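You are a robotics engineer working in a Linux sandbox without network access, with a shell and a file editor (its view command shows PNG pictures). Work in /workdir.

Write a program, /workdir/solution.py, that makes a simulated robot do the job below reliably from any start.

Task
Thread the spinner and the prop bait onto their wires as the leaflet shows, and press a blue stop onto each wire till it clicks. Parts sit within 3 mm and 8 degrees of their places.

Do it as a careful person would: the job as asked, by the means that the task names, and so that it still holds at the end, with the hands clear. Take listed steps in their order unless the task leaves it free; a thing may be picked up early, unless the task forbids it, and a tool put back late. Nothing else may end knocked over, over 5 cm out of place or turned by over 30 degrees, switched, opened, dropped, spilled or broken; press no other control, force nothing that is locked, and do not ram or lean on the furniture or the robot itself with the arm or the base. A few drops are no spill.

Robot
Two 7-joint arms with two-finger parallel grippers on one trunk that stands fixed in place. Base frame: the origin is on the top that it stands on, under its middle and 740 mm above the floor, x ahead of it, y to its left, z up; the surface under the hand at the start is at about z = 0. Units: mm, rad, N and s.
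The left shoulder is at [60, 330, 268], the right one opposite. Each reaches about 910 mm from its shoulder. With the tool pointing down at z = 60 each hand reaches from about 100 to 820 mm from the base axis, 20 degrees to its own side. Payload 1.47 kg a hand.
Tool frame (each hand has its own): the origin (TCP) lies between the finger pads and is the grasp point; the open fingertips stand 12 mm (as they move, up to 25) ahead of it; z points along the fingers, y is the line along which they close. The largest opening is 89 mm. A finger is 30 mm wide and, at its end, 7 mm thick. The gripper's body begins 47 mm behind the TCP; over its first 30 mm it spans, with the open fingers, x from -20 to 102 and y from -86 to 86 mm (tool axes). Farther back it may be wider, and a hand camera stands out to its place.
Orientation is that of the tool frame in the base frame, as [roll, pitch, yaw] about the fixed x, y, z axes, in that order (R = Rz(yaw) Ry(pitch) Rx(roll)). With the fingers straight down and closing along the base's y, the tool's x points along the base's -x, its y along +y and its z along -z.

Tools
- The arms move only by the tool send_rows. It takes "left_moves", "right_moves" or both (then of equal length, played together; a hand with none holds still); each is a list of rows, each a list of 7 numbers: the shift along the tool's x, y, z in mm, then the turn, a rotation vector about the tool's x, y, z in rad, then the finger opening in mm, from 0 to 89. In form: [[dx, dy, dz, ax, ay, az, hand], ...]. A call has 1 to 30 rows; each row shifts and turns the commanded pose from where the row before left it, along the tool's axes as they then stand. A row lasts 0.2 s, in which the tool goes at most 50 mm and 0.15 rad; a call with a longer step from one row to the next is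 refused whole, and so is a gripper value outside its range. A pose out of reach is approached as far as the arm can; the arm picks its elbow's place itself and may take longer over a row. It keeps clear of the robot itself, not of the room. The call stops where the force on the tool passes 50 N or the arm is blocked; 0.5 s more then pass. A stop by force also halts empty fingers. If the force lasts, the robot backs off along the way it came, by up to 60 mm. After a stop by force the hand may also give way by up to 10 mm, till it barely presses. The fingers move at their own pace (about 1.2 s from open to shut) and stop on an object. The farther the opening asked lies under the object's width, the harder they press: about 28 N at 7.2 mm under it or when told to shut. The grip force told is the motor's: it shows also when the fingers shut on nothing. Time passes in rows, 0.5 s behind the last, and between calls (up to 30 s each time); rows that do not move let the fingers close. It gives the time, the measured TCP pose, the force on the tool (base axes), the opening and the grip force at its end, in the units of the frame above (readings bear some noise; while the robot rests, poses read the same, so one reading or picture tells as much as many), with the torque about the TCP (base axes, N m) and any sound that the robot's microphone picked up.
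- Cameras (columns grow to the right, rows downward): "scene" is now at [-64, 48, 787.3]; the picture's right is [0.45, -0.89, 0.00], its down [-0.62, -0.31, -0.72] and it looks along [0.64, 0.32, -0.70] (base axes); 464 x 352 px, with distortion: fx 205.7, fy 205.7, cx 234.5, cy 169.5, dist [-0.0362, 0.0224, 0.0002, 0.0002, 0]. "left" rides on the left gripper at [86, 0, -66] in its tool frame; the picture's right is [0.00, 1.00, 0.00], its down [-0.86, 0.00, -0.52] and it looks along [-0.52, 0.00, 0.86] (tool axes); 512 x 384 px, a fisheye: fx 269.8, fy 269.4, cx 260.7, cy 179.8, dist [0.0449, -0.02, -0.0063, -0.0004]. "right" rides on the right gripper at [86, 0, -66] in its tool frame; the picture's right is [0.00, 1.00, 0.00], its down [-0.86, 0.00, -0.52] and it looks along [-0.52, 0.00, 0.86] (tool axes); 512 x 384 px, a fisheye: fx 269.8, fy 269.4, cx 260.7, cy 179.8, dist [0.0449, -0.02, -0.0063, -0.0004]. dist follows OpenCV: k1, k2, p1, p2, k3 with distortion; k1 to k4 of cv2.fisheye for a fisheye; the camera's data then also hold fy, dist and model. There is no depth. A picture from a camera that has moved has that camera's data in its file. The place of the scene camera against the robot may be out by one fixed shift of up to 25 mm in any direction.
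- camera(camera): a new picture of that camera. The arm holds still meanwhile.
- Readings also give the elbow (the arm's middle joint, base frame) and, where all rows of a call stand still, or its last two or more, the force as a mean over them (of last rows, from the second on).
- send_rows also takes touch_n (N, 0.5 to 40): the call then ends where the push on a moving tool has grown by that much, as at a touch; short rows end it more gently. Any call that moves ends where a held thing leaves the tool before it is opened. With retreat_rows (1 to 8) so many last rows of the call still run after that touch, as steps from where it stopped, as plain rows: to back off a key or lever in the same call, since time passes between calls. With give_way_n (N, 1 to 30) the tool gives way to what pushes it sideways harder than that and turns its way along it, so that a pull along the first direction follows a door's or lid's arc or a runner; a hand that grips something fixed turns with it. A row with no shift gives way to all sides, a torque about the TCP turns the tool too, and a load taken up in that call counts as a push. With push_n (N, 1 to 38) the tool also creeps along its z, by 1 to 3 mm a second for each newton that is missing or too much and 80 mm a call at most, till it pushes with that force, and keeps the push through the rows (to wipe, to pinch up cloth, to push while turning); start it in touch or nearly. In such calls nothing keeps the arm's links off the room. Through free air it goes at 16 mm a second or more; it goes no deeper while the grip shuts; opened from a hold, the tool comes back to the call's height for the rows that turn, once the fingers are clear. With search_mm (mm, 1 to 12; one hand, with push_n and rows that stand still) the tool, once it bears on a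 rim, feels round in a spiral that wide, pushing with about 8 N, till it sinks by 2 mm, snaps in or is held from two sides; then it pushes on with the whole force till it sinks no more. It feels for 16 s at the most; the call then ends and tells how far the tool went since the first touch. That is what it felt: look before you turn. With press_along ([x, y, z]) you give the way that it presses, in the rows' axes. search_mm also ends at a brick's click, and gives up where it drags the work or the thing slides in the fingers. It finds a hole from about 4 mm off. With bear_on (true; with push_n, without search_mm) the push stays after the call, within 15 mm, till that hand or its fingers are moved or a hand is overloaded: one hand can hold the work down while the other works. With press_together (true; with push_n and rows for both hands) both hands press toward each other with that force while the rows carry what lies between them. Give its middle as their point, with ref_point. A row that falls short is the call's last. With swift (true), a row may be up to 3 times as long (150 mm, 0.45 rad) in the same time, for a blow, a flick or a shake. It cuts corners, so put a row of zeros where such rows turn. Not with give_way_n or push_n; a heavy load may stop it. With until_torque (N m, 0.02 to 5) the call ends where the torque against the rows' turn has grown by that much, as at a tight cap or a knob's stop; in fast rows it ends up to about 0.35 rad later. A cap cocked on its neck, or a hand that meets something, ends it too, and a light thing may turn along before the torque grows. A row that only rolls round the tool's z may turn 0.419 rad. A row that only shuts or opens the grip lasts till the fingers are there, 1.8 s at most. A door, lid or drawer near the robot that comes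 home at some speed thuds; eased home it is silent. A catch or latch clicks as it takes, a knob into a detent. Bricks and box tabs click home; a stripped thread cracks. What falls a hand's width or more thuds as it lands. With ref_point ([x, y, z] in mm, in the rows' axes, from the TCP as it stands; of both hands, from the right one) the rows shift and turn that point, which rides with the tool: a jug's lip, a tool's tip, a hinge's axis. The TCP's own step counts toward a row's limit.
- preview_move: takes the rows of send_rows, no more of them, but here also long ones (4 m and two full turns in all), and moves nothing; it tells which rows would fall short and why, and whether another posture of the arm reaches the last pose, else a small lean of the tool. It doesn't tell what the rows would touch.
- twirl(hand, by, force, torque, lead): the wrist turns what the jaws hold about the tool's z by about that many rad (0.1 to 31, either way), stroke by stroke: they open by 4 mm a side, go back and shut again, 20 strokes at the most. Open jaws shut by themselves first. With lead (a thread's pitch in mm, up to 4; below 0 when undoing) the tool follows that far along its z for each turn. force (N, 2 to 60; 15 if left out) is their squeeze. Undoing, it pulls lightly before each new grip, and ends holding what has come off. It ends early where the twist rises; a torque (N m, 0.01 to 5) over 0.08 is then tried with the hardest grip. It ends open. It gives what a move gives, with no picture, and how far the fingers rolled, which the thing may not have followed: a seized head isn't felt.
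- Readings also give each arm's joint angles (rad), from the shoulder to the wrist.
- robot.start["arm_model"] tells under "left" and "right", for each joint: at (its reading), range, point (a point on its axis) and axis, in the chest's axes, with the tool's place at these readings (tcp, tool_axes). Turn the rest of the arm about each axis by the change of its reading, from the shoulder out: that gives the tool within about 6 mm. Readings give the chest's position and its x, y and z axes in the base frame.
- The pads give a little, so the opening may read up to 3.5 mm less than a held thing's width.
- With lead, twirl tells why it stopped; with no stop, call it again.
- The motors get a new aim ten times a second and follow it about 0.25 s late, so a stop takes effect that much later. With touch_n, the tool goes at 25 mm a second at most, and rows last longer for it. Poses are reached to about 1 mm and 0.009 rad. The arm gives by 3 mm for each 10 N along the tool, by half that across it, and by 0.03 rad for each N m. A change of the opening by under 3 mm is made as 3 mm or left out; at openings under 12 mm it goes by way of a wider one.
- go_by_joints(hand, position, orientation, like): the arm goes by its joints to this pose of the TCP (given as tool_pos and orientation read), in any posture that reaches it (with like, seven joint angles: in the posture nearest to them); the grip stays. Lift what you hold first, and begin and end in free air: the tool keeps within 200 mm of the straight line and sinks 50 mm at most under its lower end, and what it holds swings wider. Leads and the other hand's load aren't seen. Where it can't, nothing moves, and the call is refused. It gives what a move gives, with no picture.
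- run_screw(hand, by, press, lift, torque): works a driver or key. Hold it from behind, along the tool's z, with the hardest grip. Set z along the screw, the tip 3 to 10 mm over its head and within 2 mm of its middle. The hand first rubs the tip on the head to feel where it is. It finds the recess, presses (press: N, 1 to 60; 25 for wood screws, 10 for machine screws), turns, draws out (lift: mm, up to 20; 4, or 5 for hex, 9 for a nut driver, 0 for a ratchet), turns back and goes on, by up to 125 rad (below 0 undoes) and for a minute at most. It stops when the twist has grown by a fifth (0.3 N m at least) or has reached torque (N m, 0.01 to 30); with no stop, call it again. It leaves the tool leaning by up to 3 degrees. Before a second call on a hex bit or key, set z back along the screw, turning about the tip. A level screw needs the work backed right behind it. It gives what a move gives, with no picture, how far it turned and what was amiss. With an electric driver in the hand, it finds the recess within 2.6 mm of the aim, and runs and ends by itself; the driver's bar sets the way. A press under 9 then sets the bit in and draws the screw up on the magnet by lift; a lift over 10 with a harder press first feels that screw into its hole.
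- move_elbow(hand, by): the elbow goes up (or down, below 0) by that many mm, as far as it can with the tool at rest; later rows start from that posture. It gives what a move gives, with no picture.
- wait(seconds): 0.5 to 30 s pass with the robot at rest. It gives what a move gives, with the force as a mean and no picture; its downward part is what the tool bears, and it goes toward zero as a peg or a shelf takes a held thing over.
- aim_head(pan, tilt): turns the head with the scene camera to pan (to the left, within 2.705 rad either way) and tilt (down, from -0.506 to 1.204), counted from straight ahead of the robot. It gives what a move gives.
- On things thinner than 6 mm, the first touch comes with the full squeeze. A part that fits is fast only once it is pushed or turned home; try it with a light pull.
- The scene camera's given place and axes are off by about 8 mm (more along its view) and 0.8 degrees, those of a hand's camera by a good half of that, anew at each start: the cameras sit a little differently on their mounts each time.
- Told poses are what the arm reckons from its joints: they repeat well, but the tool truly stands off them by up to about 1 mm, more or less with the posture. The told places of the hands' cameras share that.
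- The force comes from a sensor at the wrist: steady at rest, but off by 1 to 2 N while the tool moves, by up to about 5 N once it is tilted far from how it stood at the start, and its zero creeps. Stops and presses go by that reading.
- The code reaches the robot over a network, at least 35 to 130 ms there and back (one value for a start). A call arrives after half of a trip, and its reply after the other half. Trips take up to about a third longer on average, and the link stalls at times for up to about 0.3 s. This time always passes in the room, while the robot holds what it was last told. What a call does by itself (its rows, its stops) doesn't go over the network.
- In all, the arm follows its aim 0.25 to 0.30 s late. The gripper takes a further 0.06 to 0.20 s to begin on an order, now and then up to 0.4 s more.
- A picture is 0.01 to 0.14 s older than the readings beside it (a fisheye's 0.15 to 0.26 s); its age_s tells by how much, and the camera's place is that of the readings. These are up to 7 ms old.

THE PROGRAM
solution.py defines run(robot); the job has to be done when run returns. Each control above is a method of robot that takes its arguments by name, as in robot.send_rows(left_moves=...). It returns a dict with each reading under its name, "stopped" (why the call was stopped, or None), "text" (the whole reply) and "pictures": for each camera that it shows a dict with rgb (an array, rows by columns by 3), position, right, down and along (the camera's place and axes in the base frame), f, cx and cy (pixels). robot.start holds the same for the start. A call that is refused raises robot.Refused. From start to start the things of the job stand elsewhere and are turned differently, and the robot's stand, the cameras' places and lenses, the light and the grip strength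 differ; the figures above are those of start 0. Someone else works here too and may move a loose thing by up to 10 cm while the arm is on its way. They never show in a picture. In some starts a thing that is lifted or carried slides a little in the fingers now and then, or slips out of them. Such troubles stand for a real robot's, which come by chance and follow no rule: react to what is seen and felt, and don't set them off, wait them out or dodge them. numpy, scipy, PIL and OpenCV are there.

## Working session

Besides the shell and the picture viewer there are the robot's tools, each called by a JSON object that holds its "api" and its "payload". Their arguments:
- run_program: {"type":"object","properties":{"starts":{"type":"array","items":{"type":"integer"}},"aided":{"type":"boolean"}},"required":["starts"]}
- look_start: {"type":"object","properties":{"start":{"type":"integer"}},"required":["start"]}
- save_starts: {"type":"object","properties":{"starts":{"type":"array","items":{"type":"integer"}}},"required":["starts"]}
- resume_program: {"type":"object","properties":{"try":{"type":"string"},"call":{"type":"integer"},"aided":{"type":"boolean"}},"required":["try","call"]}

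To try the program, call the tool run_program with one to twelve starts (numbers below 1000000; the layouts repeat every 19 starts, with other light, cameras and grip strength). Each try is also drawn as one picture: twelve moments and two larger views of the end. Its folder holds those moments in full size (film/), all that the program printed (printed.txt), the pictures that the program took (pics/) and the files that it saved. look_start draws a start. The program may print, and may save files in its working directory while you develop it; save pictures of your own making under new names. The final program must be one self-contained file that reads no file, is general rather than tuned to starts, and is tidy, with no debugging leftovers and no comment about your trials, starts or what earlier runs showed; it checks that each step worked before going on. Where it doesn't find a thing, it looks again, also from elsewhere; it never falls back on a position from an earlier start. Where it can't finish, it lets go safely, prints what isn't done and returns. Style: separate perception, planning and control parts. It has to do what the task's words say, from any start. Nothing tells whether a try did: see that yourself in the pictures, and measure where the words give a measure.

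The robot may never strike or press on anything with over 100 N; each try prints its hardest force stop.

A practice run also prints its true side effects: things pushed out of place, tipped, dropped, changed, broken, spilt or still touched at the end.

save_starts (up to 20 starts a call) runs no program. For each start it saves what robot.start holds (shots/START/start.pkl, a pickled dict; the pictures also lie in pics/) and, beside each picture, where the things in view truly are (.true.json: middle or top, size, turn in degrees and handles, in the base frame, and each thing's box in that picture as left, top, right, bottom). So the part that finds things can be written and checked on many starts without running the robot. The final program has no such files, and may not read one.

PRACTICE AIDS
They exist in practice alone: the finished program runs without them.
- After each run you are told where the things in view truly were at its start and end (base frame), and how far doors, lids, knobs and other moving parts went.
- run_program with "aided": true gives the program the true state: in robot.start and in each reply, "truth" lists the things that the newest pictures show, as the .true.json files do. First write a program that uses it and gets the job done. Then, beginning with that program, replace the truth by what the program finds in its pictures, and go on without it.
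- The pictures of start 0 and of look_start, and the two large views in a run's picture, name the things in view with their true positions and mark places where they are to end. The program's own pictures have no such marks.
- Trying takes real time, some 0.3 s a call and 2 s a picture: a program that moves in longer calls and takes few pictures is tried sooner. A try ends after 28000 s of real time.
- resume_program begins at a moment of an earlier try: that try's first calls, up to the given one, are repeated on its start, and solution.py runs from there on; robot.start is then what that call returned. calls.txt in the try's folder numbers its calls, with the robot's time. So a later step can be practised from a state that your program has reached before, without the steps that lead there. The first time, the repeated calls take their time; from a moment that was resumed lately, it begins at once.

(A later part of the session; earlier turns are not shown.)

```bash
cd /workdir; cat src/m_planner.py
```

```text
TRAVEL_HEIGHT = 270.0
BORE_LEAN = math.radians(46)        # at this lean the camera looks straight down the bore of a held part
FLOOR_GAP = 1.7                     # between the fingers and what the part rests on
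PAD_POINT = np.array([-10.0, 0.0, 20.0])        # about where a held part is, in the tool frame
TURNING_SLACK = 16.0                # by which the jaws open wider than a threaded part that is to be turned
# Beyond these angles the joints near their ends or wind the arm up; leaning back further, the elbow meets the trunk.
EASY_ANGLES = np.array([(-1.7, -0.8, -1.4, 0.0, -2.3, -2.0, -2.7), (1.7, 1.5, 1.4, 2.7, 2.3, 2.0, 2.7)])
SHOULDER_LIMIT = -1.08
RELEASE_AXES = [turn([roll, 0, 0]) @ tool_axes(0, lean)
                for lean in np.radians(range(-48, 61, 12)) for roll in np.radians((0, -30, 30, -55, 55))]


def raised(pose, z=TRAVEL_HEIGHT):
    return Pose(np.array([pose.p[0], pose.p[1], max(z, pose.p[2])]), pose.R)


def facing(tool):
    """The level direction toward the camera's side of the hand."""
    return unit(np.cross(UP, tool.R[:, 1]) * [1, 1, 0])


def lean_of(tool):
    return math.atan2(tool.R[2, 0], -tool.R[2, 2])


def holding(held, foot, yaw):
    """The tool pose that holds a part upright with its foot there."""
    return Pose(foot, turn(UP * yaw)) @ held.inverse()


def spun(pose, centre, angle):
    """The pose turned about the plumb line through the centre."""
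    R = turn(UP * angle)
    return Pose(centre + R @ (pose.p - centre), R @ pose.R)


def lowest_finger(tool, opening):
    return tool.apply(box_corners(finger_boxes(opening)).reshape(-1, 3))[:, 2].min()


def cheapest(candidates, appraise, tries=30):
    """The best plan from (least cost, candidate) pairs, and its cost. appraise gives (further cost, plan or None)."""
    best, best_cost = None, math.inf
    for cost, candidate in sorted(candidates, key=lambda pair: pair[0]):
        if cost >= best_cost - 0.4 or tries <= 0:
            break
        result = appraise(candidate)
        if result and result[1] is not None and cost + result[0] < best_cost:
            best, best_cost = result[1], cost + result[0]
        if result and best is not None:
            tries -= 1 if result[1] is None else 6
    return best, best_cost


@dataclass(frozen=True)
class Grasp:
    kind: Kind
    tool: Pose
    held: Pose              # the part in the tool frame
    pad: np.ndarray         # where the pads touch it, in the tool frame
    width: float
    opening: float
    threads: bool = True    # else it only serves to set the part down somewhere better
    hover: Pose = None
    aside: Pose = None      # a second place to look from
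    posture: np.ndarray = None

    @property
    def likely_openings(self):
        """Between which openings the shut fingers have got the part as planned."""
        return (self.width - 4, self.width + 3) if self.threads else (4.0, self.width + 3)

    def slid(self, by):
        return replace(self, held=self.held.shifted(by), pad=self.pad + by)

    def releases(self):
        """Costs, tool axes and tool heights for letting the part go on the bench, best so that it comes to stand."""
        kind, axes = self.kind, np.array([self.tool.R] + RELEASE_AXES)
        ups = axes[:, 2].T
        part, fingers, palm = (-(points.reshape(-1, 3) @ ups).min(0) for points in (
            self.held.apply(kind.outline), box_corners(finger_boxes(self.opening)), box_corners(PALM_BOXES)))
        heights = np.max([part, fingers + 1, palm + 12], 0)
        cosines = self.held.R[:, 2] @ ups
        tilts = np.arccos(np.clip(np.abs(cosines) if kind.either_way_up else cosines, -1, 1))
        if kind.winged:
            costs = 8 * np.maximum(0, tilts - 0.45)
        else:
            costs = 2 * np.minimum(tilts, 0.7 + np.abs(tilts - math.pi / 2)) + 4 * np.maximum(0, tilts - math.pi / 2)
        return costs + (heights - part) / 6 + 1.5 * np.abs(ups[1]), axes, heights


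@dataclass(frozen=True)
class Stroke:
    """Tool poses to go through, after any from which to look, starting from a posture at travelling height."""
    poses: tuple
    posture: np.ndarray
    lookouts: tuple = ()


@dataclass(frozen=True)
class Threading:
    yaw: float              # of the part
    lowest: float           # how far down the hand can carry the part's foot
    stroke: Stroke


@dataclass
class Setbacks:
    """What has not worked so far, so that the next plan is another one."""
    grasps: list = field(default_factory=list)
    postures: list = field(default_factory=list)

    def count(self, tool):
        return sum(other.gap(tool)[0] < 45 and other.gap(tool)[1] < 0.4 for other in self.grasps)

    def shuns(self, q):
        return (np.abs(q[:, None] - np.reshape(self.postures, (-1, 7))).max(2) < 0.2).any(1)


class Planner:
    """Chooses poses and postures that the arm reaches and that keep it clear of what is on the bench."""

    def __init__(self, kinematics, scene, joints, setbacks, but=None):
        self.kinematics, self.scene, self.joints, self.setbacks = kinematics, scene, joints, setbacks
        self.space = Space(kinematics, scene.obstacles(but))
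        self.tool = kinematics.pose(joints)

    # ---- the arm ----

    def radial(self, place):
        return azimuth_of(place - self.kinematics.shoulder)

    def off_radial(self, tool):
        return abs(wrap(azimuth_of(facing(tool)) - self.radial(tool.p)))

    def follow(self, q, poses):
        """For each posture, the cost of going on from it through the poses; infinite where the arm cannot."""
        kinematics, cost, live = self.kinematics, np.zeros(len(q)), np.arange(len(q))
        for pose in poses:
            if not len(q):
                break
            previous, (q, good) = q, kinematics.solve(pose.p, pose.R, q, 25, 0.1)
            room = self.space.arm_room(q)
            strain = (15 * np.maximum(0, 0.2 - kinematics.dexterity(q)) + np.maximum(0, 35 - room) / 8
                      + np.maximum(0, 520 - kinematics.chain(q)[0][:, 3, 2]) / 150
                      + 1.5 * np.abs(q - np.clip(q, *EASY_ANGLES)).sum(1))
            good &= (room > 12) & (np.abs(q - previous).max(1) < 1.3) & (q[:, 1] > SHOULDER_LIMIT)
            cost[live] += np.where(good, (strain + 0.3 * np.abs(q - previous).sum(1)) / math.sqrt(len(poses)), np.inf)
            live, q = live[good], q[good]
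        return cost

    def posture(self, poses):
        """(cost, posture or None): the best one over the first pose from which the arm can go through them all."""
        kinematics, high = self.kinematics, raised(poses[0])
        if not all(kinematics.may_reach(pose) for pose in poses):
            return 0.0, None
        q, good = kinematics.solve(high.p, high.R, np.vstack([self.joints, kinematics.seeds(high.p)]), 40, 0.2)
        q = q[good & ~self.setbacks.shuns(q)]
        q = q[np.unique(np.round(q / 0.25), axis=0, return_index=True)[1]]
        cost = 0.15 * np.abs(q - self.joints).sum(1) + self.follow(q, (high, high.toward(poses[0], 0.6)) + tuple(poses))
        return (float(cost.min()), q[cost.argmin()]) if np.isfinite(cost).any() else (0.0, None)

    def stroke(self, poses, lookouts=()):
        cost, posture = self.posture(tuple(lookouts) + tuple(poses))
        return cost, None if posture is None else Stroke(tuple(poses), posture, tuple(lookouts))

    def route(self, posture, stride):
        """Postures to go by up to this one, or None. They keep the hand high and leave out the arm's dead spots."""
        kinematics = self.kinematics
        distance = norm(kinematics.pose(posture).p - self.tool.p)
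        count = int(max(np.abs(posture - self.joints).max() / 0.7, distance / stride)) + 1
        for lift, straight in itertools.product((0, 50, 110, 180), (True, False)):
            even = np.linspace(self.joints, posture, count + 1 + (lift > 0))
            _, _, p, R = kinematics.chain(even)
            places = np.linspace(p[0], p[-1], len(p)) if straight else p
            places[:, 2] = np.maximum(places[:, 2], TRAVEL_HEIGHT + lift)
            q = kinematics.solve(places, R, even, 25, 0.15)[0]
            q = np.vstack([even[0], q[1:-1][((kinematics.dexterity(q) > 0.15) & ~self.setbacks.shuns(q))[1:-1]], even[-1]])
            fine = np.vstack([np.linspace(a, b, 9)[1:] for a, b in zip(q, q[1:])])
            tools = [Pose(*pose) for pose in zip(*kinematics.chain(fine)[2:])]
            if (np.abs(np.diff(q, axis=0)).max() < 1.7 and self.space.arm_room(fine).min() > 12
                    and fine[:, 1].min() > min(SHOULDER_LIMIT, self.joints[1]) - 0.05
                    and all(tool.p[2] > TRAVEL_HEIGHT - 22 and self.space.hand_room(tool, 40) > 10 for tool in tools)):
                return q[1:]
        return None

    def way_room(self, a, b, opening):
        count = int(norm(b.p - a.p) / 14) + 2
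        return min(self.space.hand_room(a.toward(b, share), opening) for share in np.linspace(0, 1, count))

    # ---- picking ----

    @staticmethod
    def pad_points(R, height, width, opening):
        """Places on the pads for the part that keep the fingers off the floor, each with its margin to the edge."""
        slope_x, slope_y, slope_z = R[2]
        spare = height - FLOOR_GAP - abs(slope_y) * (opening / 2 + 7)
        even = min(7.5, spare / (abs(slope_x) - slope_z))
        for x, most in ((even - 15, 7.5), (-4.0, 7.5), (15 - even, 7.5), (-10.0, 5.0), (-11.9, 3.1), (11.9, 3.1)):
            depth = min(most, (spare - PAD_HALF_WIDTH * abs(slope_x) - x * slope_x) / -slope_z)
            margin = min(depth, PAD_HALF_WIDTH - abs(x))
            if margin > 2.7:
                yield margin, np.array([x, 0.0, tip_reach(width) - depth])

    def _grasps(self, part, pose, point, R, width, cost):
        """(cost, grasp) for the ways to take the part at this point with these tool axes."""
        if R[2, 2] > -0.4 or not self.kinematics.may_reach(Pose(point - 20 * R[:, 2], R), 12.0):
            return
        rough = Pose(point, R)
        nearby = norm((self.tool.p - point)[:2]) < 35 and self.tool.p[2] < TRAVEL_HEIGHT - 30
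        cost += 1.5 * (ramp(self.tool.gap(rough)[1], 0.1, 0.35) if nearby else 1.0) + 2.5 * self.setbacks.count(rough)
        cost += 1.2 * self.off_radial(rough) * math.hypot(R[0, 2], R[1, 2]) + 2 * abs(R[2, 1])
        height = point[2] - part.skin[:, 2].min()
        for slack, slack_cost in ((14, 0.0), (7, 0.7)):
            for margin, pad in self.pad_points(R, height, width, width + slack):
                tool = Pose(point - R @ pad, R)
                yield (cost + slack_cost + 0.25 * (7.5 - margin) + 0.02 * (pad[0] + PAD_HALF_WIDTH),
                       Grasp(part.kind, tool, tool.inverse() @ pose, pad, width, width + slack))

    def _fits(self, grasp):
        """Whether the fingers find room, and meet the part nowhere but between their pads."""
        return (self.space.hand_room(grasp.tool, grasp.opening) > 0.9
                and box_distance(grasp.held.apply(grasp.kind.skin), finger_boxes(grasp.width + 2)).min() > -0.5)

    def _ways_in(self, grasp):
        """(room, hover) for the ways to bring the open fingers round the part: straight down, or along themselves."""
        tool, opening = grasp.tool, grasp.opening
        part = Part(grasp.kind, tool @ grasp.held)
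        rise = max(35.0, part.skin[:, 2].max() + 16 - lowest_finger(tool, opening))
        for way in [UP] + [tool.R[:, 2] / tool.R[2, 2]] * (not grasp.threads):
            hover = tool.shifted(rise * way)
            passing = min(box_distance(tool.toward(hover, share).local(part.skin), finger_boxes(opening)).min()
                          for share in (0.15, 0.35, 0.6))
            yield min(self.way_room(tool.shifted(4 * way), hover, opening), passing + 2,
                      self.way_room(hover, raised(hover), opening) - 2), hover

    def _approach(self, grasp, out_of_reach):
        """(cost, the grasp with its way in or None), or nothing where the hand has no room."""
        tool, opening, key = grasp.tool, grasp.opening, np.round(grasp.tool.R, 2).tobytes()
        if out_of_reach.count(key) > 1 or not self._fits(grasp):
            return None
        room, hover = next((way for way in self._ways_in(grasp) if way[0] > 1.2), (0.0, None))
        if hover is None:
            return None
        for offset in (-55 * facing(tool), 50 * tool.R[:, 1], -50 * tool.R[:, 1], 45 * UP):
            aside = hover.shifted(offset + 15 * UP)
            if min(self.way_room(raised(hover), aside, opening), self.way_room(aside, hover, opening)) > 5:
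                cost, posture = self.posture((hover, aside, tool))
                if posture is not None:
                    return cost + 0.5 * max(0.0, 5.5 - room), replace(grasp, hover=hover, aside=aside, posture=posture)
                if self.posture((hover, tool))[1] is None:
                    break
        out_of_reach.append(key)
        return 0.0, None

    def at_hand(self, grasp):
        """Whether the hand hovers so near that it can go on to the grasp from where it is."""
        distance, angle = self.tool.gap(grasp.hover)
        return (distance < 25 and angle < 0.35 and self.way_room(self.tool, grasp.hover, grasp.opening) > 1
                and np.isfinite(self.follow(self.joints[None], (grasp.hover, grasp.tool))[0]))

    def grasp(self, part, wire):
        """A grasp from which the part can be threaded, or None."""
        kind, candidates, threadings, out_of_reach = part.kind, [], {}, []
        for pose in part.both_ways:
            reference = -UP if abs(part.axis[2]) < 0.6 else part.middle - self.kinematics.shoulder
            spins = azimuth_of(pose.R.T @ reference) + np.arange(24) * math.pi / 12
            for spin, lean, (rank, height) in itertools.product(
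                    (0.0, math.pi) if kind.winged else spins, np.radians((10, 22, 34, 46, 58, 70, 80, 90, 100)),
                    enumerate(kind.grip_heights)):
                candidates += self._grasps(part, pose, pose.apply(height * UP), pose.R @ tool_axes(spin, lean),
                                           kind.grip_width, 4 * abs(lean - BORE_LEAN) + 0.6 * rank)

        def appraise(grasp):
            result = self._approach(grasp, out_of_reach)
            if result is None or result[1] is None:
                return result
            key = np.round(np.append(grasp.held.R if kind.yaw_period else grasp.held.R[:, 2], grasp.pad / 40), 1)
            if key.tobytes() not in threadings:
                threadings[key.tobytes()] = self.threading(grasp, wire)
            threading, cost = threadings[key.tobytes()]
            return result[0] + cost, result[1] if threading else None

        return cheapest(candidates, appraise, 40 if kind.yaw_period else 24)[0]

    @staticmethod
    def _pinch(part, point, R):
        """Where jaws with these axes meet the part round this point: the middle, the width, and how skew they grip."""
        local = (part.skin - point) @ R
        local = local[(np.abs(local[:, 0]) < PAD_HALF_WIDTH) & (local[:, 2] < 6)]
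        low, high = local[:, 1].min(), local[:, 1].max()
        a, b = local[local[:, 1] < low + 0.6].mean(0), local[local[:, 1] > high - 0.6].mean(0)
        middle = (a + b) / 2
        return point + R[:, 1] * (low + high) / 2, high - low, (norm((b - a)[::2]) + norm(middle[::2])) / (high - low)

    def shifting(self, part):
        """Any grasp that lifts the part, so that it can be set down somewhere better; or None."""
        kind, candidates, out_of_reach = part.kind, [], []
        first = part.yaw if kind.winged else azimuth_of(part.axis) if abs(part.axis[2]) < 0.6 else self.radial(part.middle)
        points = [part.pose.apply(height * UP) for height in dict.fromkeys(kind.grip_heights + (kind.height / 2,))]
        for azimuth, lean, point in itertools.product(
                first + np.arange(24) * math.pi / 12, np.radians(range(-24, 61, 12)), points):
            R = tool_axes(azimuth, lean)
            middle, width, skew = self._pinch(part, point, R)
            if skew < 1.0 and width < 65:
                candidates += [(cost + grasp.releases()[0].min(), replace(grasp, threads=False)) for cost, grasp
                               in self._grasps(part, part.pose, middle, R, width, 4 * skew + 0.5 * abs(lean - 0.3))]
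        return cheapest(candidates, lambda grasp: self._approach(grasp, out_of_reach), 18)[0]

    def free_places(self):
        """(cost, place) for open places on the bench that the arm reaches with ease."""
        shoulder = self.kinematics.shoulder * [1, 1, 0]
        places = np.array([shoulder + distance * heading(azimuth) for distance in range(380, 661, 20)
                           for azimuth in np.arange(-0.8, 0.8, 0.04)])
        places = places[self.scene.well_on_bench(places)]
        room = np.minimum(cKDTree(self.space.coarse[:, :2]).query(places[:, :2])[0], 70)
        costs = (70 - room) / 8 + np.abs(np.linalg.norm(places - shoulder, axis=1) - 500) / 100
        chosen = []
        for i in np.argsort(costs):
            if len(chosen) < 8 and room[i] > 30 and all(norm(places[i] - other) > 40 for _, other in chosen):
                chosen.append((costs[i], places[i]))
        return chosen

    def setting_down(self, grasp):
        """A stroke that sets the held part down in the open, or None."""
        releases, candidates = sorted(zip(*grasp.releases()), key=lambda release: release[0])[:5], []
        for (place_cost, place), (cost, R, height), angle in itertools.product(
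                self.free_places(), releases, np.arange(12) * math.pi / 6):
            tool, outward = Pose(height * UP, turn(UP * angle) @ R), heading(self.radial(place))
            part = Part(grasp.kind, tool @ grasp.held)
            cost += place_cost + 1.5 * (norm(tool.R[:2, 2]) - tool.R[:, 2] @ outward) - facing(tool) @ outward * 0.3
            if not part.upright:
                cost += 2 - 2 * max(pose.R[:, 2] @ outward for pose in part.both_ways)
            candidates.append((cost, tool.shifted(place - part.middle * [1, 1, 0])))

        def appraise(tool):
            if self.way_room(tool, raised(tool), grasp.opening) > 4:
                return self.stroke((tool.shifted(20 * UP), tool))
            return None

        return cheapest(candidates, appraise, 12)[0]

    # ---- threading ----

    def lookouts(self, tool, opening):
        """Two poses beside this one to see the holder from, with wood behind a held part if that can be; or none."""
        holder, leaflet, options, chosen = self.scene.holder, self.scene.leaflet, [], []
        lean = min(lean_of(tool), BORE_LEAN + 0.06)
        R = tool_axes(azimuth_of(facing(tool)), lean)
        base = Pose(tool.apply(PAD_POINT) - R @ PAD_POINT + 15 * (lean_of(tool) - lean) * UP, R)
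        for back, side in itertools.product((70, 45, 100, 10), (50, -50, 75, -75)):
            pose = base.shifted(side * R[:, 1] - (back + 120 * (lean - BORE_LEAN)) * facing(tool))
            eye, pad = pose.apply(CAMERA_MOUNT.p), pose.apply(PAD_POINT)
            behind = eye + (pad - eye) * (eye[2] - holder.TOP) / max(eye[2] - pad[2], 30)
            grey = holder.covers(behind, 24) or (leaflet and leaflet.pose.local(behind)[1] > -24)
            options.append((bool(grey), len(options), side, pose))
        for _, _, side, pose in sorted(options, key=lambda entry: entry[:2]):
            if all(side * other < 0 for other, _ in chosen) and min(
                    self.way_room(pose, tool, opening), self.way_room(pose, raised(pose), opening)) > 6:
                chosen.append((side, pose))
        return tuple(pose for _, pose in reversed(chosen)) if len(chosen) == 2 else ()

    def over_wires(self, grasp, wire, yaw):
        """The tool pose that holds the part over its wire, clear of both tips."""
        hang = -min(grasp.kind.outline[:, 2].min(), lowest_finger(grasp.held.inverse(), grasp.width), 0.0)
        return holding(grasp.held, self.scene.holder.on_wire(wire, PROP_BAIT.tip + hang + 16), yaw)

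    def threading(self, grasp, wire):
        """(plan or None, cost) for bringing a held part down its wire."""
        kind, held, holder = grasp.kind, grasp.held, self.scene.holder
        seat, candidates = self.scene.seat(kind, wire), []
        for yaw in holder.yaw + np.arange(24) * math.pi / 12:
            askew = abs(wrap(yaw - holder.yaw, kind.yaw_period)) if kind.yaw_period else 0.0
            over = self.over_wires(grasp, wire, yaw)
            candidates.append((1.8 * (askew > 0.1) + 0.3 * askew + 0.7 * self.off_radial(over), (yaw, over)))

        def appraise(candidate):
            (yaw, over), lowest = candidate, math.inf
            if not self.kinematics.may_reach(over):
                return None
            for z in np.linspace(wire.tip + 10, seat, int((wire.tip + 10 - seat) / 4) + 2):
                tool = holding(held, holder.on_wire(wire, z), yaw)
                if self.space.palm_room(tool, grasp.opening) < 4 or min(
                        self.space.finger_room(tool, width) for width in (grasp.width, grasp.opening)) < 0.4:
                    break
                lowest = z
            lookouts = self.lookouts(over, grasp.opening) if lowest < max(seat, wire.tip - 14) + 1 else ()
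            if not lookouts:
                return None
            for z in dict.fromkeys((lowest, max(lowest, wire.tip - 30))):
                cost, stroke = self.stroke((over, holding(held, holder.on_wire(wire, z), yaw)), lookouts)
                if stroke:
                    return cost + (z - seat) / (25 if kind.yaw_period else 50), Threading(yaw, z, stroke)
            return 0.0, None

        return cheapest(candidates, appraise, 20)

    def turning(self, part, by):
        """A stroke that comes down on a threaded part and turns it by that much, or as far as it can; or None."""
        kind, candidates = part.kind, []
        point, opening = part.pose.apply(kind.grip_heights[0] * UP), kind.grip_width + TURNING_SLACK
        other_way = by - math.copysign(kind.yaw_period, by)
        for spin, lean, x, (angle, cost) in itertools.product(
                np.arange(0, 6.2, math.pi if kind.winged else math.pi / 6), np.radians((0, 15, 30, 46, 58)),
                (-10.5, 0, 10.5), ((by, 0), (other_way, abs(other_way) - abs(by)), (by / 2, 3), (by / 4, 6))):
            R, pad = part.pose.R @ tool_axes(spin, lean), np.array([x, 0, tip_reach(kind.grip_width) - 4])
            tool = Pose(point - R @ pad, R)
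            grasp = Grasp(kind, tool, tool.inverse() @ part.pose, pad, kind.grip_width, opening)
            candidates.append((cost + self.off_radial(spun(tool, point, angle / 2)) * math.sin(lean), (grasp, angle)))

        def appraise(candidate):
            grasp, angle = candidate
            arc = [spun(grasp.tool, point, a) for a in np.linspace(0, angle, int(abs(angle) / 0.25) + 2)]
            if not (self._fits(grasp) and all(self.space.hand_room(tool, grasp.width) > 0.3 for tool in arc)
                    and all(self.space.palm_room(tool, opening) > 5 for tool in arc)
                    and all(self.way_room(tool, raised(tool), opening) > 2.5 for tool in (arc[0], arc[-1]))):
                return None
            over = arc[0].shifted((PROP_BAIT.tip + 22 - lowest_finger(arc[0], opening)) * UP)
            lookouts = self.lookouts(over, opening)
            return self.stroke([over] + arc, lookouts) if lookouts else None

        return cheapest(candidates, appraise, 14)[0]

    def pressing(self, wire):
        """A stroke that brings the shut fingertips straight down on the wire's stop, or None."""
        top = self.scene.holder.on_wire(wire, PROP_BAIT.tip + STOP.height + 8 + tip_reach(0))

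        def appraise(azimuth):
            over = Pose(top, tool_axes(azimuth, 0.0))
            lookouts = self.lookouts(over, 0)
            return self.stroke((over, over.shifted(-35 * UP)), lookouts) if lookouts else None

        return cheapest([(0.4 * abs(a), self.radial(top) + a) for a in np.arange(-3, 3.1, 0.5)], appraise)[0]

    # ---- looking ----

    def viewing(self, place, azimuth, slant, distance):
        """A stroke to where the camera sees the place from this far, about along the azimuth and so far off plumb."""
        def appraise(pose):
            if lowest_finger(pose, 0) < 22 or self.way_room(pose, raised(pose), 0) < 12:
                return None
            return self.stroke((pose,))

        candidates = []
        for (swing, steeper, cost), turn_by, lean in itertools.product(
                ((0, 0, 0), (0.4, 0, 2), (-0.4, 0, 2), (0, 0.3, 3)), np.arange(-6, 6) * math.pi / 6,
                np.radians((-15, 0, 15, 31, 46, 60))):
            R = tool_axes(azimuth + swing + turn_by, lean)
            toward_camera = math.cos(slant - steeper) * UP - math.sin(slant - steeper) * heading(azimuth + swing)
            pose = Pose(place + distance * toward_camera - R @ CAMERA_MOUNT.p, R)
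            x, y, z = unit((pose @ CAMERA_MOUNT).local(place))
            if z > 0.73 and -0.45 < y < (0.02 if abs(x) < 0.3 else 0.3):
                candidates.append((cost + 4 * (1 - z) + self.off_radial(pose) * math.sin(abs(lean)), pose))
        return cheapest(candidates, appraise, 12)[0]
```

```bash
cd /workdir; head -c 29000 src/q_job.py
```

```text
# Camera places for the survey, as distance and bearing from the left shoulder, with the hand's azimuth.
SURVEY = ((535, 21, 20), (715, 22, 25), (785, 11, 15), (660, 3, 5), (510, 0, 0), (525, -18, -15), (395, -24, -45),
          (340, 5, -45))
SURVEY_HEIGHT = 340.0
SURVEY_SWAYS = (0.0, 0.2, -0.15)
# Where to feel for the wire, ahead and to the left of where it is seen; the camera looks again before each group.
THREADING_OFFSETS = (((0, 0),), ((0, 0), (2.5, 0), (-2.5, 0)), ((0, 2.5), (0, -2.5), (5, 0), (-5, 0)),
                     ((3, 3), (-3, 3), (-3, -3), (3, -3)))
YAW_TOLERANCES = np.radians((5, 6.5, 6.5, 6.5, 6.5))
CARRYING_STRIDE = 70.0      # short hops keep the hand slow, so that a part that slips is not flung


class Job:
    def __init__(self, robot):
        self.robot = robot
        self.arm = Arm(robot, "left")
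        self.scene = None
        self.steps_left = list(STEPS)
        self.survey_posture = None
        self.setbacks = Setbacks()
        self.carried = None

    def planner(self, but=None):
        return Planner(self.arm.kinematics, self.scene, self.arm.joints, self.setbacks, but)

    # ---- getting about ----

    def park_other_arm(self):
        other = Arm(self.robot, "right")
        x, y, _ = other.kinematics.shoulder + [270, 130, 0]
        high = raised(other.pose, 350.0)
        other.move(high, Pose(np.array([x, y, high.p[2]]), high.R))

    def rise(self):
        if self.arm.aim.p[2] < TRAVEL_HEIGHT - 2:
            self.arm.move(raised(self.arm.aim), step=30)

    def travel(self, pose, posture):
        """Goes up, and over to travelling height above the pose. True if it got there."""
        arm, goal = self.arm, raised(pose)
        self.rise()
        if np.abs(posture - arm.joints).max() < 0.15 and arm.move(goal, step=20):
            return True
        for _ in range(3):
            route = self.planner().route(posture, CARRYING_STRIDE if self.carried else math.inf)
            if route is None:
                DBG('no route', posture, arm.joints)
                break
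            refused = next((q for q in route[:-1] if not arm.swing(arm.kinematics.pose(q), q)), None)
            if refused is None:
                if arm.swing(goal, posture):
                    return True
                break
            self.setbacks.postures.append(refused)
        self.setbacks.postures.append(posture)
        return False

    def view_from(self, pose):
        self.arm.move(pose, step=30, rest=2)
        return self.arm.look()

    def views_of(self, place, directions, distance):
        """Views of a place along each of the (azimuth from the arm's, slant) directions that the arm can manage."""
        views = []
        self.arm.move(raised(self.arm.aim), opening=0)
        for azimuth, slant in directions:
            planner = self.planner()
            stroke = planner.viewing(place, planner.radial(place) + azimuth, slant, distance)
            if stroke and self.travel(stroke.poses[0], stroke.posture):
                views.append(self.view_from(stroke.poses[0]))
        return views

    def wide_views_of(self, place):
        return self.views_of(place * [1, 1, 0], [(1.0, 0.25), (-1.0, 0.25), (0.0, 0.35)], SURVEY_HEIGHT + 20)

    # ---- looking round ----

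    def survey_views(self, sway=0.0):
        """Views straight down over all of the bench that the arm reaches; a sway moves them all."""
        arm, poses = self.arm, []
        for distance, bearing, azimuth in SURVEY:
            R = tool_axes(math.radians(azimuth) + 2 * sway, CAMERA_PITCH)
            camera = arm.kinematics.shoulder * [1, 1, 0] + distance * heading(math.radians(bearing) + 0.4 * sway)
            poses.append(Pose(camera + SURVEY_HEIGHT * UP - R @ CAMERA_MOUNT.p, R))
        self.rise()
        if self.scene:
            self.travel(arm.kinematics.pose(self.survey_posture), self.survey_posture)
            planner = self.planner()
            poses = [pose if planner.space.hand_room(pose, 0) > 15 else raised(pose, 320.0) for pose in poses]
        arm.move(raised(poses[0]), opening=0)
        self.survey_posture = arm.joints
        return [self.view_from(pose) for pose in poses]

    def first_survey(self):
        """Finds out how the camera sits, and what is where."""
        arm, views, finger_views = self.arm, [], []
        for sway in SURVEY_SWAYS:
            views += self.survey_views(sway)
            if not finger_views:
                arm.eye.balance(views)
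                finger_views = self.finger_views(views)
                seat_camera(arm.eye, finger_views)
                views = [view.afresh() for view in views]
            self.scene = find_scene(views, finger_views)
            if self.scene:
                self.scene.loose = find_parts([kind for kind, _ in STEPS], views, self.scene)
                self.scene.mark_out()
                DBG_SCENE(self)
                return
        raise Unfinished("the wire holder was not found")

    def finger_views(self, survey):
        """Views of the fingers at three openings, from where the survey showed them against the lightest ground."""
        def lightness(view):
            return np.percentile(view.grey[190:300, 130:390][view.clear[190:300, 130:390] > 0], 15)

        self.arm.move(max(survey, key=lightness).tool)
        views = []
        for opening in (25, 55, 89):
            self.arm.grip(opening)
            self.arm.move(rest=1)
            views.append(self.arm.look())
        return views

    def missing(self, kind):
        """How many more loose parts of a kind the job needs than are known."""
        return sum(other is kind for other, _ in self.steps_left) - sum(part.kind is kind for part in self.scene.loose)

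    def look_for(self, kind, views):
        """Adds the missing parts of this kind to the scene, as far as the views show them. True if they show any."""
        found = find_parts([kind] * self.missing(kind), views, self.scene, self.scene.loose) if views else []
        self.scene.loose += found
        DBG('look for', kind.name, [(part.middle, part.axis) for part in found])
        return bool(found)

    def search(self, kind, near=None):
        """Looks for a missing part round where it was, and then all over the bench. True if it is found."""
        if near is not None and self.look_for(kind, self.wide_views_of(near)):
            return True
        missing = self.missing(kind)
        for sway in SURVEY_SWAYS:
            views = self.survey_views(sway)
            self.follow_holder(views)
            self.scene.loose = find_parts([other for other, _ in self.steps_left], views, self.scene)
            DBG_SCENE(self)
            if self.missing(kind) < missing:
                return True
        return False

    def follow_holder(self, views):
        """Brings the holder's place up to date. True if the views show it."""
        holder = find_holder_again(self.scene, views)
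        DBG('holder', holder and (holder.pose.p - self.scene.holder.pose.p).round(1), holder and round(math.degrees(wrap(holder.yaw - self.scene.holder.yaw)), 1))
        if holder:
            self.scene.holder = holder
        return holder is not None

    def holder_stayed(self, views):
        """Finds the holder again, from elsewhere if these views fail. True if they show it about where it was."""
        before = self.scene.holder
        if self.follow_holder(views):
            distance, angle = before.pose.gap(self.scene.holder.pose)
            return distance < 5 and angle < 0.06
        if not self.follow_holder(self.wide_views_of(before.pose.p)) and not self.follow_holder(self.survey_views()):
            raise Unfinished("the wire holder was not found again")
        return False

    def approach_holder(self, stroke, opening=None):
        """Goes by the stroke's lookouts. Gives the holder's small shift since it was planned, or None to plan anew."""
        arm, first, before = self.arm, stroke.lookouts[0], self.scene.holder
        distance, angle = arm.aim.gap(first)
        close = distance < 130 and angle < 0.1 and arm.aim.p[2] > first.p[2] - 5
        if not close and not self.travel(first, stroke.posture):
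            return None
        if opening is not None:
            arm.grip(opening)
        views = [self.view_from(pose) for pose in stroke.lookouts]
        if self.carried:
            self.check_grip(views)
        return self.scene.holder.pose @ before.pose.inverse() if self.holder_stayed(views) else None

    # ---- picking ----

    def choose(self, kind):
        """Of the loose parts of a kind, the one that is easiest to take."""
        def effort(part):
            failures = sum(norm(tool.p - part.middle) < 45 for tool in self.setbacks.grasps)
            distance = norm((part.middle - self.arm.kinematics.shoulder)[:2])
            return abs(distance - 560) + 300 * (not part.upright) + 150 * failures

        return min((part for part in self.scene.loose if part.kind is kind), key=effort, default=None)

    def renew(self, part, views):
        """Puts what the views show of a part in its place in the scene. If it has gone, looks for it and gives None."""
        seen = find_again(part, views, self.scene)
        self.scene.loose = [other for other in self.scene.loose if other is not part] + ([seen] if seen else [])
        if seen is None and not self.look_for(part.kind, views[-2:]):
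            self.search(part.kind, part.middle)
        return seen

    def reach_for(self, part, wire):
        """Brings the hand over the part. Gives the part as last seen and its grasp, or None to begin afresh."""
        arm, views, studied = self.arm, [], False
        for _ in range(6):
            planner, grasp = self.planner(part), None
            if studied or part.upright:
                grasp = planner.grasp(part, wire) or (planner.shifting(part) if studied else None)
            if grasp and views and planner.at_hand(grasp):
                return part, grasp
            DBG_GRASP(self, part, grasp)
            if grasp and self.travel(grasp.hover, grasp.posture):
                arm.grip(grasp.opening)
                views += [self.view_from(grasp.aside), self.view_from(grasp.hover)]
                DBG('posture drift', (arm.joints - planner.kinematics.solve(grasp.hover.p, grasp.hover.R, grasp.posture)[0][0]).round(2).tolist(), planner.space.arm_room(arm.joints[None]))
                if arm.pose.gap(grasp.hover)[0] > 4:
                    self.setbacks.grasps.append(grasp.tool)
            elif grasp:
                continue
            elif not studied:
                directions = [(0.0, 0.2)] + [(azimuth, 0.85) for azimuth in (1.5, 0.5, -0.5, -1.5, math.pi)]
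                views, studied = views + self.views_of(part.middle, directions, 190.0), True
            else:
                raise Unfinished("the hand finds no way to take the part")
            part = self.renew(part, views) if views else part
            if part is None:
                break
        return None

    def take(self, part, grasp):
        """Closes on the part and lifts it. True if the hand has got it."""
        arm, near = self.arm, grasp.hover.toward(grasp.tool, 0.3)
        arm.move(grasp.hover, step=10, opening=grasp.opening)
        if arm.place(near) and not arm.shift(grasp.tool.p - near.p, step=4.0, touch_n=4):
            DBG('touched', arm.pose.p - grasp.tool.p, arm.force)
            arm.shift(1.5 * UP)
        try:
            if arm.pose.p[2] < grasp.tool.p[2] + 3.5 and arm.hold(*grasp.likely_openings):
                DBG('closed', arm.opening, arm.pose.p - grasp.tool.p)
                miss = (arm.pose.local(grasp.tool.apply(grasp.pad)) - grasp.pad) * [1, 0, 1]
                arm.move(grasp.hover, step=8, rest=2)
                self.scene.loose.remove(part)
                self.carried = grasp.slid(miss)
                self.check_grip([arm.look()])
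                return True
            DBG('MISSED', arm.opening)
            self.setbacks.grasps.append(grasp.tool)
        except Slipped:
            pass
        arm.grip(grasp.opening)
        arm.move(grasp.hover, step=10)
        return False

    def check_grip(self, views):
        """Brings the carried part's place in the fingers up to date, and sees that a stop is the right way round."""
        grasp = self.carried
        self.carried = grasp = grasp.slid(find_slide(grasp.kind, grasp.held, grasp.pad, views))
        if grasp.kind is STOP and grasp.threads:
            evidence = np.mean([bore_evidence(Part(STOP, view.tool @ grasp.held), [view]) for view in views])
            DBG('bore in hand', round(evidence, 2))
            if evidence < -0.1:
                self.carried = replace(grasp, held=Part(STOP, grasp.held).flipped, threads=False)

    def let_go(self):
        self.arm.grip(self.carried.opening)
        self.carried = None

    def set_down(self):
        """Sets the carried part down in the open and adds it to the scene. False if the arm finds no way to."""
        arm, grasp = self.arm, self.carried
        self.rise()
        stroke = self.planner().setting_down(grasp)
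        if stroke is None or not self.travel(stroke.poses[0], stroke.posture):
            return False
        arm.move(stroke.poses[0], step=25)
        arm.move(stroke.poses[1].shifted(-2 * UP), step=2.0, touch_n=3)
        part = Part(grasp.kind, arm.pose @ grasp.held)
        DBG('set down', part.middle, part.axis)
        self.let_go()
        arm.move(stroke.poses[0].shifted(20 * UP), step=10)
        self.scene.loose.append(part)
        return True

    # ---- threading ----

    def line_up(self, wire):
        """Brings the carried part near its wire, and sees just where both are. Gives the plan, or None."""
        for _ in range(4):
            plan = self.carried.threads and self.planner().threading(self.carried, wire)[0]
            if not plan:
                break
            DBG('thread plan', round(math.degrees(azimuth_of(facing(plan.stroke.lookouts[0])))), round(math.degrees(wrap(plan.yaw - self.scene.holder.yaw))), plan.lowest, plan.stroke.posture.round(1))
            shift = self.approach_holder(plan.stroke)
            if shift and self.carried.threads:
                return replace(plan, yaw=plan.yaw + azimuth_of(shift.R[:, 0]))
        return None

    @property
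    def foot_height(self):
        return (self.arm.pose @ self.carried.held).p[2]

    def lower(self, to, step):
        """Lets the part's foot down to a height, giving way sideways. True if it got there."""
        for _ in range(4):
            before = self.foot_height
            if self.arm.shift((to - before) * UP, step=step, touch_n=6, give_way_n=1) or self.foot_height < to + 2.5:
                return True
            DBG('  stopped at', round(self.foot_height, 1), self.arm.force)
            if before - self.foot_height < 0.8:
                break
            step = 1.0
        return False

    def wriggle(self):
        """Small circles while bearing down lightly, to get past the step at the bottom of the bore's mouth."""
        start = self.arm.aim
        circles = [start.shifted(1.5 * heading(i * math.pi / 3) - 0.2 * i * UP) for i in range(13)]
        self.arm.move(*circles, start.shifted(-2.6 * UP), touch_n=7)
        DBG('  wriggled to', round(self.foot_height, 1), self.arm.force)

    def feels_wire(self):
        """Whether a small step along the jaws' line meets the wire, as it does only within the bore."""
        arm = self.arm
        arm.move(rest=2)
        start, along = arm.aim, arm.aim.R[:, 1]
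        for side in (1, -1):
            before = arm.force
            arm.move(start.shifted(2.4 * side * along), step=1.2, rest=2)
            push = (before - arm.force) @ along * side
            arm.move(start, rest=2)
            DBG('  feel', round(push, 1))
            if push > 1.3:
                return True
        return False

    def enter(self, plan, wire, offset):
        """One try at getting the wire into the bore. Leaves the part on the wire (True) or over it."""
        arm, grasp, holder = self.arm, self.carried, self.scene.holder
        over = self.planner().over_wires(grasp, wire, plan.yaw).shifted(offset)
        arm.move(over, step=20)
        if arm.place(holding(grasp.held, holder.on_wire(wire, wire.tip + 9), plan.yaw).shifted(offset)):
            depth = wire.tip - STOP_DEPTH - 1 if grasp.kind is STOP else max(plan.lowest + 1, wire.tip - 14)
            passed = self.lower(depth, 1.0)
            if not passed and self.foot_height < wire.tip - 1.2:
                self.wriggle()
                passed = self.lower(depth, 1.0)
            DBG('enter', passed, ((arm.pose @ grasp.held).p - holder.on_wire(wire, wire.tip)).round(1), arm.force)
            inside = passed or self.foot_height < wire.tip - 4.5
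            if inside and (grasp.kind is STOP or not passed):
                arm.shift(1.5 * UP)
            if inside and self.feels_wire():
                return True
        arm.shift((over.p[2] - arm.aim.p[2]) * UP, step=8)
        return False

    def thread(self, wire):
        """Threads the carried part and lets go of it. Gives the plan that it went by, or None if it still holds it."""
        arm, kind = self.arm, self.carried.kind
        arm.clicked = False
        for offsets in THREADING_OFFSETS:
            plan = self.line_up(wire)
            if plan is None:
                return None
            ahead = facing(arm.aim)
            if any(self.enter(plan, wire, x * ahead + y * np.cross(UP, ahead)) for x, y in offsets):
                break
        else:
            return None
        seat = self.scene.seat(kind, wire)
        if kind is not STOP and self.lower(plan.lowest + 3, 4.0) and plan.lowest < seat + 1:
            arm.shift((seat - 3 - self.foot_height) * UP, step=1.0, touch_n=3, give_way_n=1)
        DBG('seated', round(self.foot_height - seat, 1), arm.force)
        clear = plan.stroke.poses[0].p[2] - arm.aim.p[2]
        self.let_go()
        arm.shift(clear * UP, step=15)
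        return plan

    # ---- on the wire ----

    def views_of_stack(self, wire, height):
        return self.views_of(self.scene.holder.on_wire(wire, height), [(1.0, 0.55), (-1.0, 0.55)], 200.0)

    def sits(self, kind, wire, lookouts):
        """Whether the part is seen on its seat, from these poses or from elsewhere. If so, it joins the stack."""
        views = [self.view_from(pose) for pose in lookouts]
        for _ in range(2):
            views = views or self.views_of_stack(wire, self.scene.seat(kind, wire))
            self.follow_holder(views)
            part = find_on_wire(kind, wire, self.scene, views)
            if part:
                self.scene.stack(wire, part)
                return True
            views = []
        return False

    def twist(self, kind, over, *arc):
        """Comes down on a threaded part, takes it along the arc as far as it follows freely, and goes back."""
        arm, above = self.arm, arc[0].shifted(min(16.0, over.p[2] - arc[0].p[2]) * UP)
        DBG('turning', round(math.degrees(azimuth_of(facing(over)))), round(math.degrees(azimuth_of(facing(arc[-1])))), round(math.degrees(lean_of(over))))
        if (arm.place(over, step=20) and arm.shift(above.p - over.p, step=5.0, touch_n=4)
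                and arm.place(above) and arm.shift(arc[0].p - above.p, step=3.0, touch_n=3)):
            arm.grip(0)
            DBG('  holds', arm.opening, arm.force)
            bias = arm.aim.p - arc[0].p
            arm.move(*[pose.shifted(bias + 0.8 * UP) for pose in arc], step=2.0, touch_n=4)
            DBG('  turned', arm.pose.gap(arc[-1]), arm.force)
            arm.grip(kind.grip_width + TURNING_SLACK)
        arm.move(raised(arm.aim, over.p[2]), step=12)
        reached = min(range(len(arc)), key=lambda i: arm.aim.gap(arc[i])[1])
        arm.move(*[raised(pose, over.p[2]) for pose in arc[reached::-1]])

    def straighten(self, wire):
        """Turns the top part about its wire until it points as the leaflet shows."""
        arm, stack = self.arm, self.scene.stacks[wire]
        for tolerance in YAW_TOLERANCES:
            top = stack[-1]
            askew = wrap(top.yaw, top.kind.yaw_period)
            DBG('askew', round(math.degrees(askew), 1))
            stroke = abs(askew) > tolerance and self.planner(top).turning(self.scene.threaded([wire])[-1], -askew)
            if not stroke:
                return
            shift = self.approach_holder(stroke, top.kind.grip_width + TURNING_SLACK)
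            if shift:
                self.twist(top.kind, *[shift @ pose for pose in stroke.poses])
                stack.pop()
                if not self.sits(top.kind, wire, stroke.lookouts):
                    stack.append(top)

    def press_stop(self, wire):
        """Presses the stop with the shut fingertips, harder step by step. True if it clicks."""
        arm, stroke = self.arm, self.planner().pressing(wire)
        shift = stroke and self.approach_holder(stroke, 0)
        if not shift:
            return False
        over = shift @ stroke.poses[0]
        top = self.scene.holder.on_wire(wire, wire.tip - STOP_DEPTH + STOP.height + tip_reach(0))
        arm.move(over, step=20)
        arm.place(Pose(top + 9 * UP, over.R))
        arm.clicked, free = False, arm.force[2]
        arm.shift(-14 * UP, step=1.0, touch_n=5)
        DBG('press touch', arm.pose.p - top, arm.force)
        for _ in range(12):
            if arm.clicked or arm.force[2] - free > 33 or arm.pose.p[2] < top[2] - 4:
                break
            arm.shift(-1.5 * UP, rest=2)
            DBG('press', arm.pose.p - top, arm.force)
        arm.move(over, step=6)
        return arm.clicked

    # ---- the steps ----

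    def bring(self, kind, wire):
        """One try at getting a part of this kind onto the wire. True if it sits there."""
        part = self.choose(kind)
        if part is None:
            if not self.search(kind):
                raise Unfinished("the part was not found")
            return False
        reached = self.reach_for(part, wire)
        if not reached or not self.take(*reached):
            return False
        try:
            plan = self.thread(wire)
            if not plan:
                self.setbacks.grasps.append(self.carried.tool)
                if not self.set_down():
                    raise Unfinished("the part could neither be threaded nor set down")
                return False
        except Slipped:
            place = self.arm.pose.p
            self.let_go()
            self.rise()
            if norm((place - self.scene.holder.on_wire(wire, 0))[:2]) < 35 and self.sits(kind, wire, ()):
                return True
            self.search(kind, place)
            return False
        if not self.sits(kind, wire, plan.stroke.lookouts):
            if self.search(kind, self.scene.holder.on_wire(wire, 0)):
                return False
            # The wire was felt in its bore, and it lies nowhere else.
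            self.scene.stack(wire, self.scene.seated(kind, wire, plan.yaw))
        return True

    def do_step(self, kind, wire):
        self.setbacks.postures.clear()
        if not any(self.bring(kind, wire) for _ in range(12)):
            raise Unfinished("the part could not be brought onto its wire")
        if kind.yaw_period:
            self.straighten(wire)
        if kind is STOP and not (self.arm.clicked or any(self.press_stop(wire) for _ in range(4))):
            raise Unfinished("the stop did not click")

    def wind_up(self):
        """Leaves the hand empty and clear of everything."""
        try:
            if self.carried and not self.set_down():
                self.let_go()
        except Slipped:
            self.let_go()
        self.rise()

    def run(self):
        try:
            self.park_other_arm()
            self.first_survey()
            while self.steps_left:
                DBG('=====', self.steps_left[0][0].name, self.steps_left[0][1].name, self.arm.reading["time"])
                self.do_step(*self.steps_left[0])
                self.steps_left.pop(0)
            print("Both lures are threaded, and both stops clicked.")
        except (Unfinished, Slipped, self.robot.Refused) as reason:
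            left = ", ".join(f"{kind.name} on the {wire.name}" for kind, wire in self.steps_left)
            print(f"Not done: {left}. Stopped because {reason}.")
        self.wind_up()


def run(robot):
    Job(robot).run()
```

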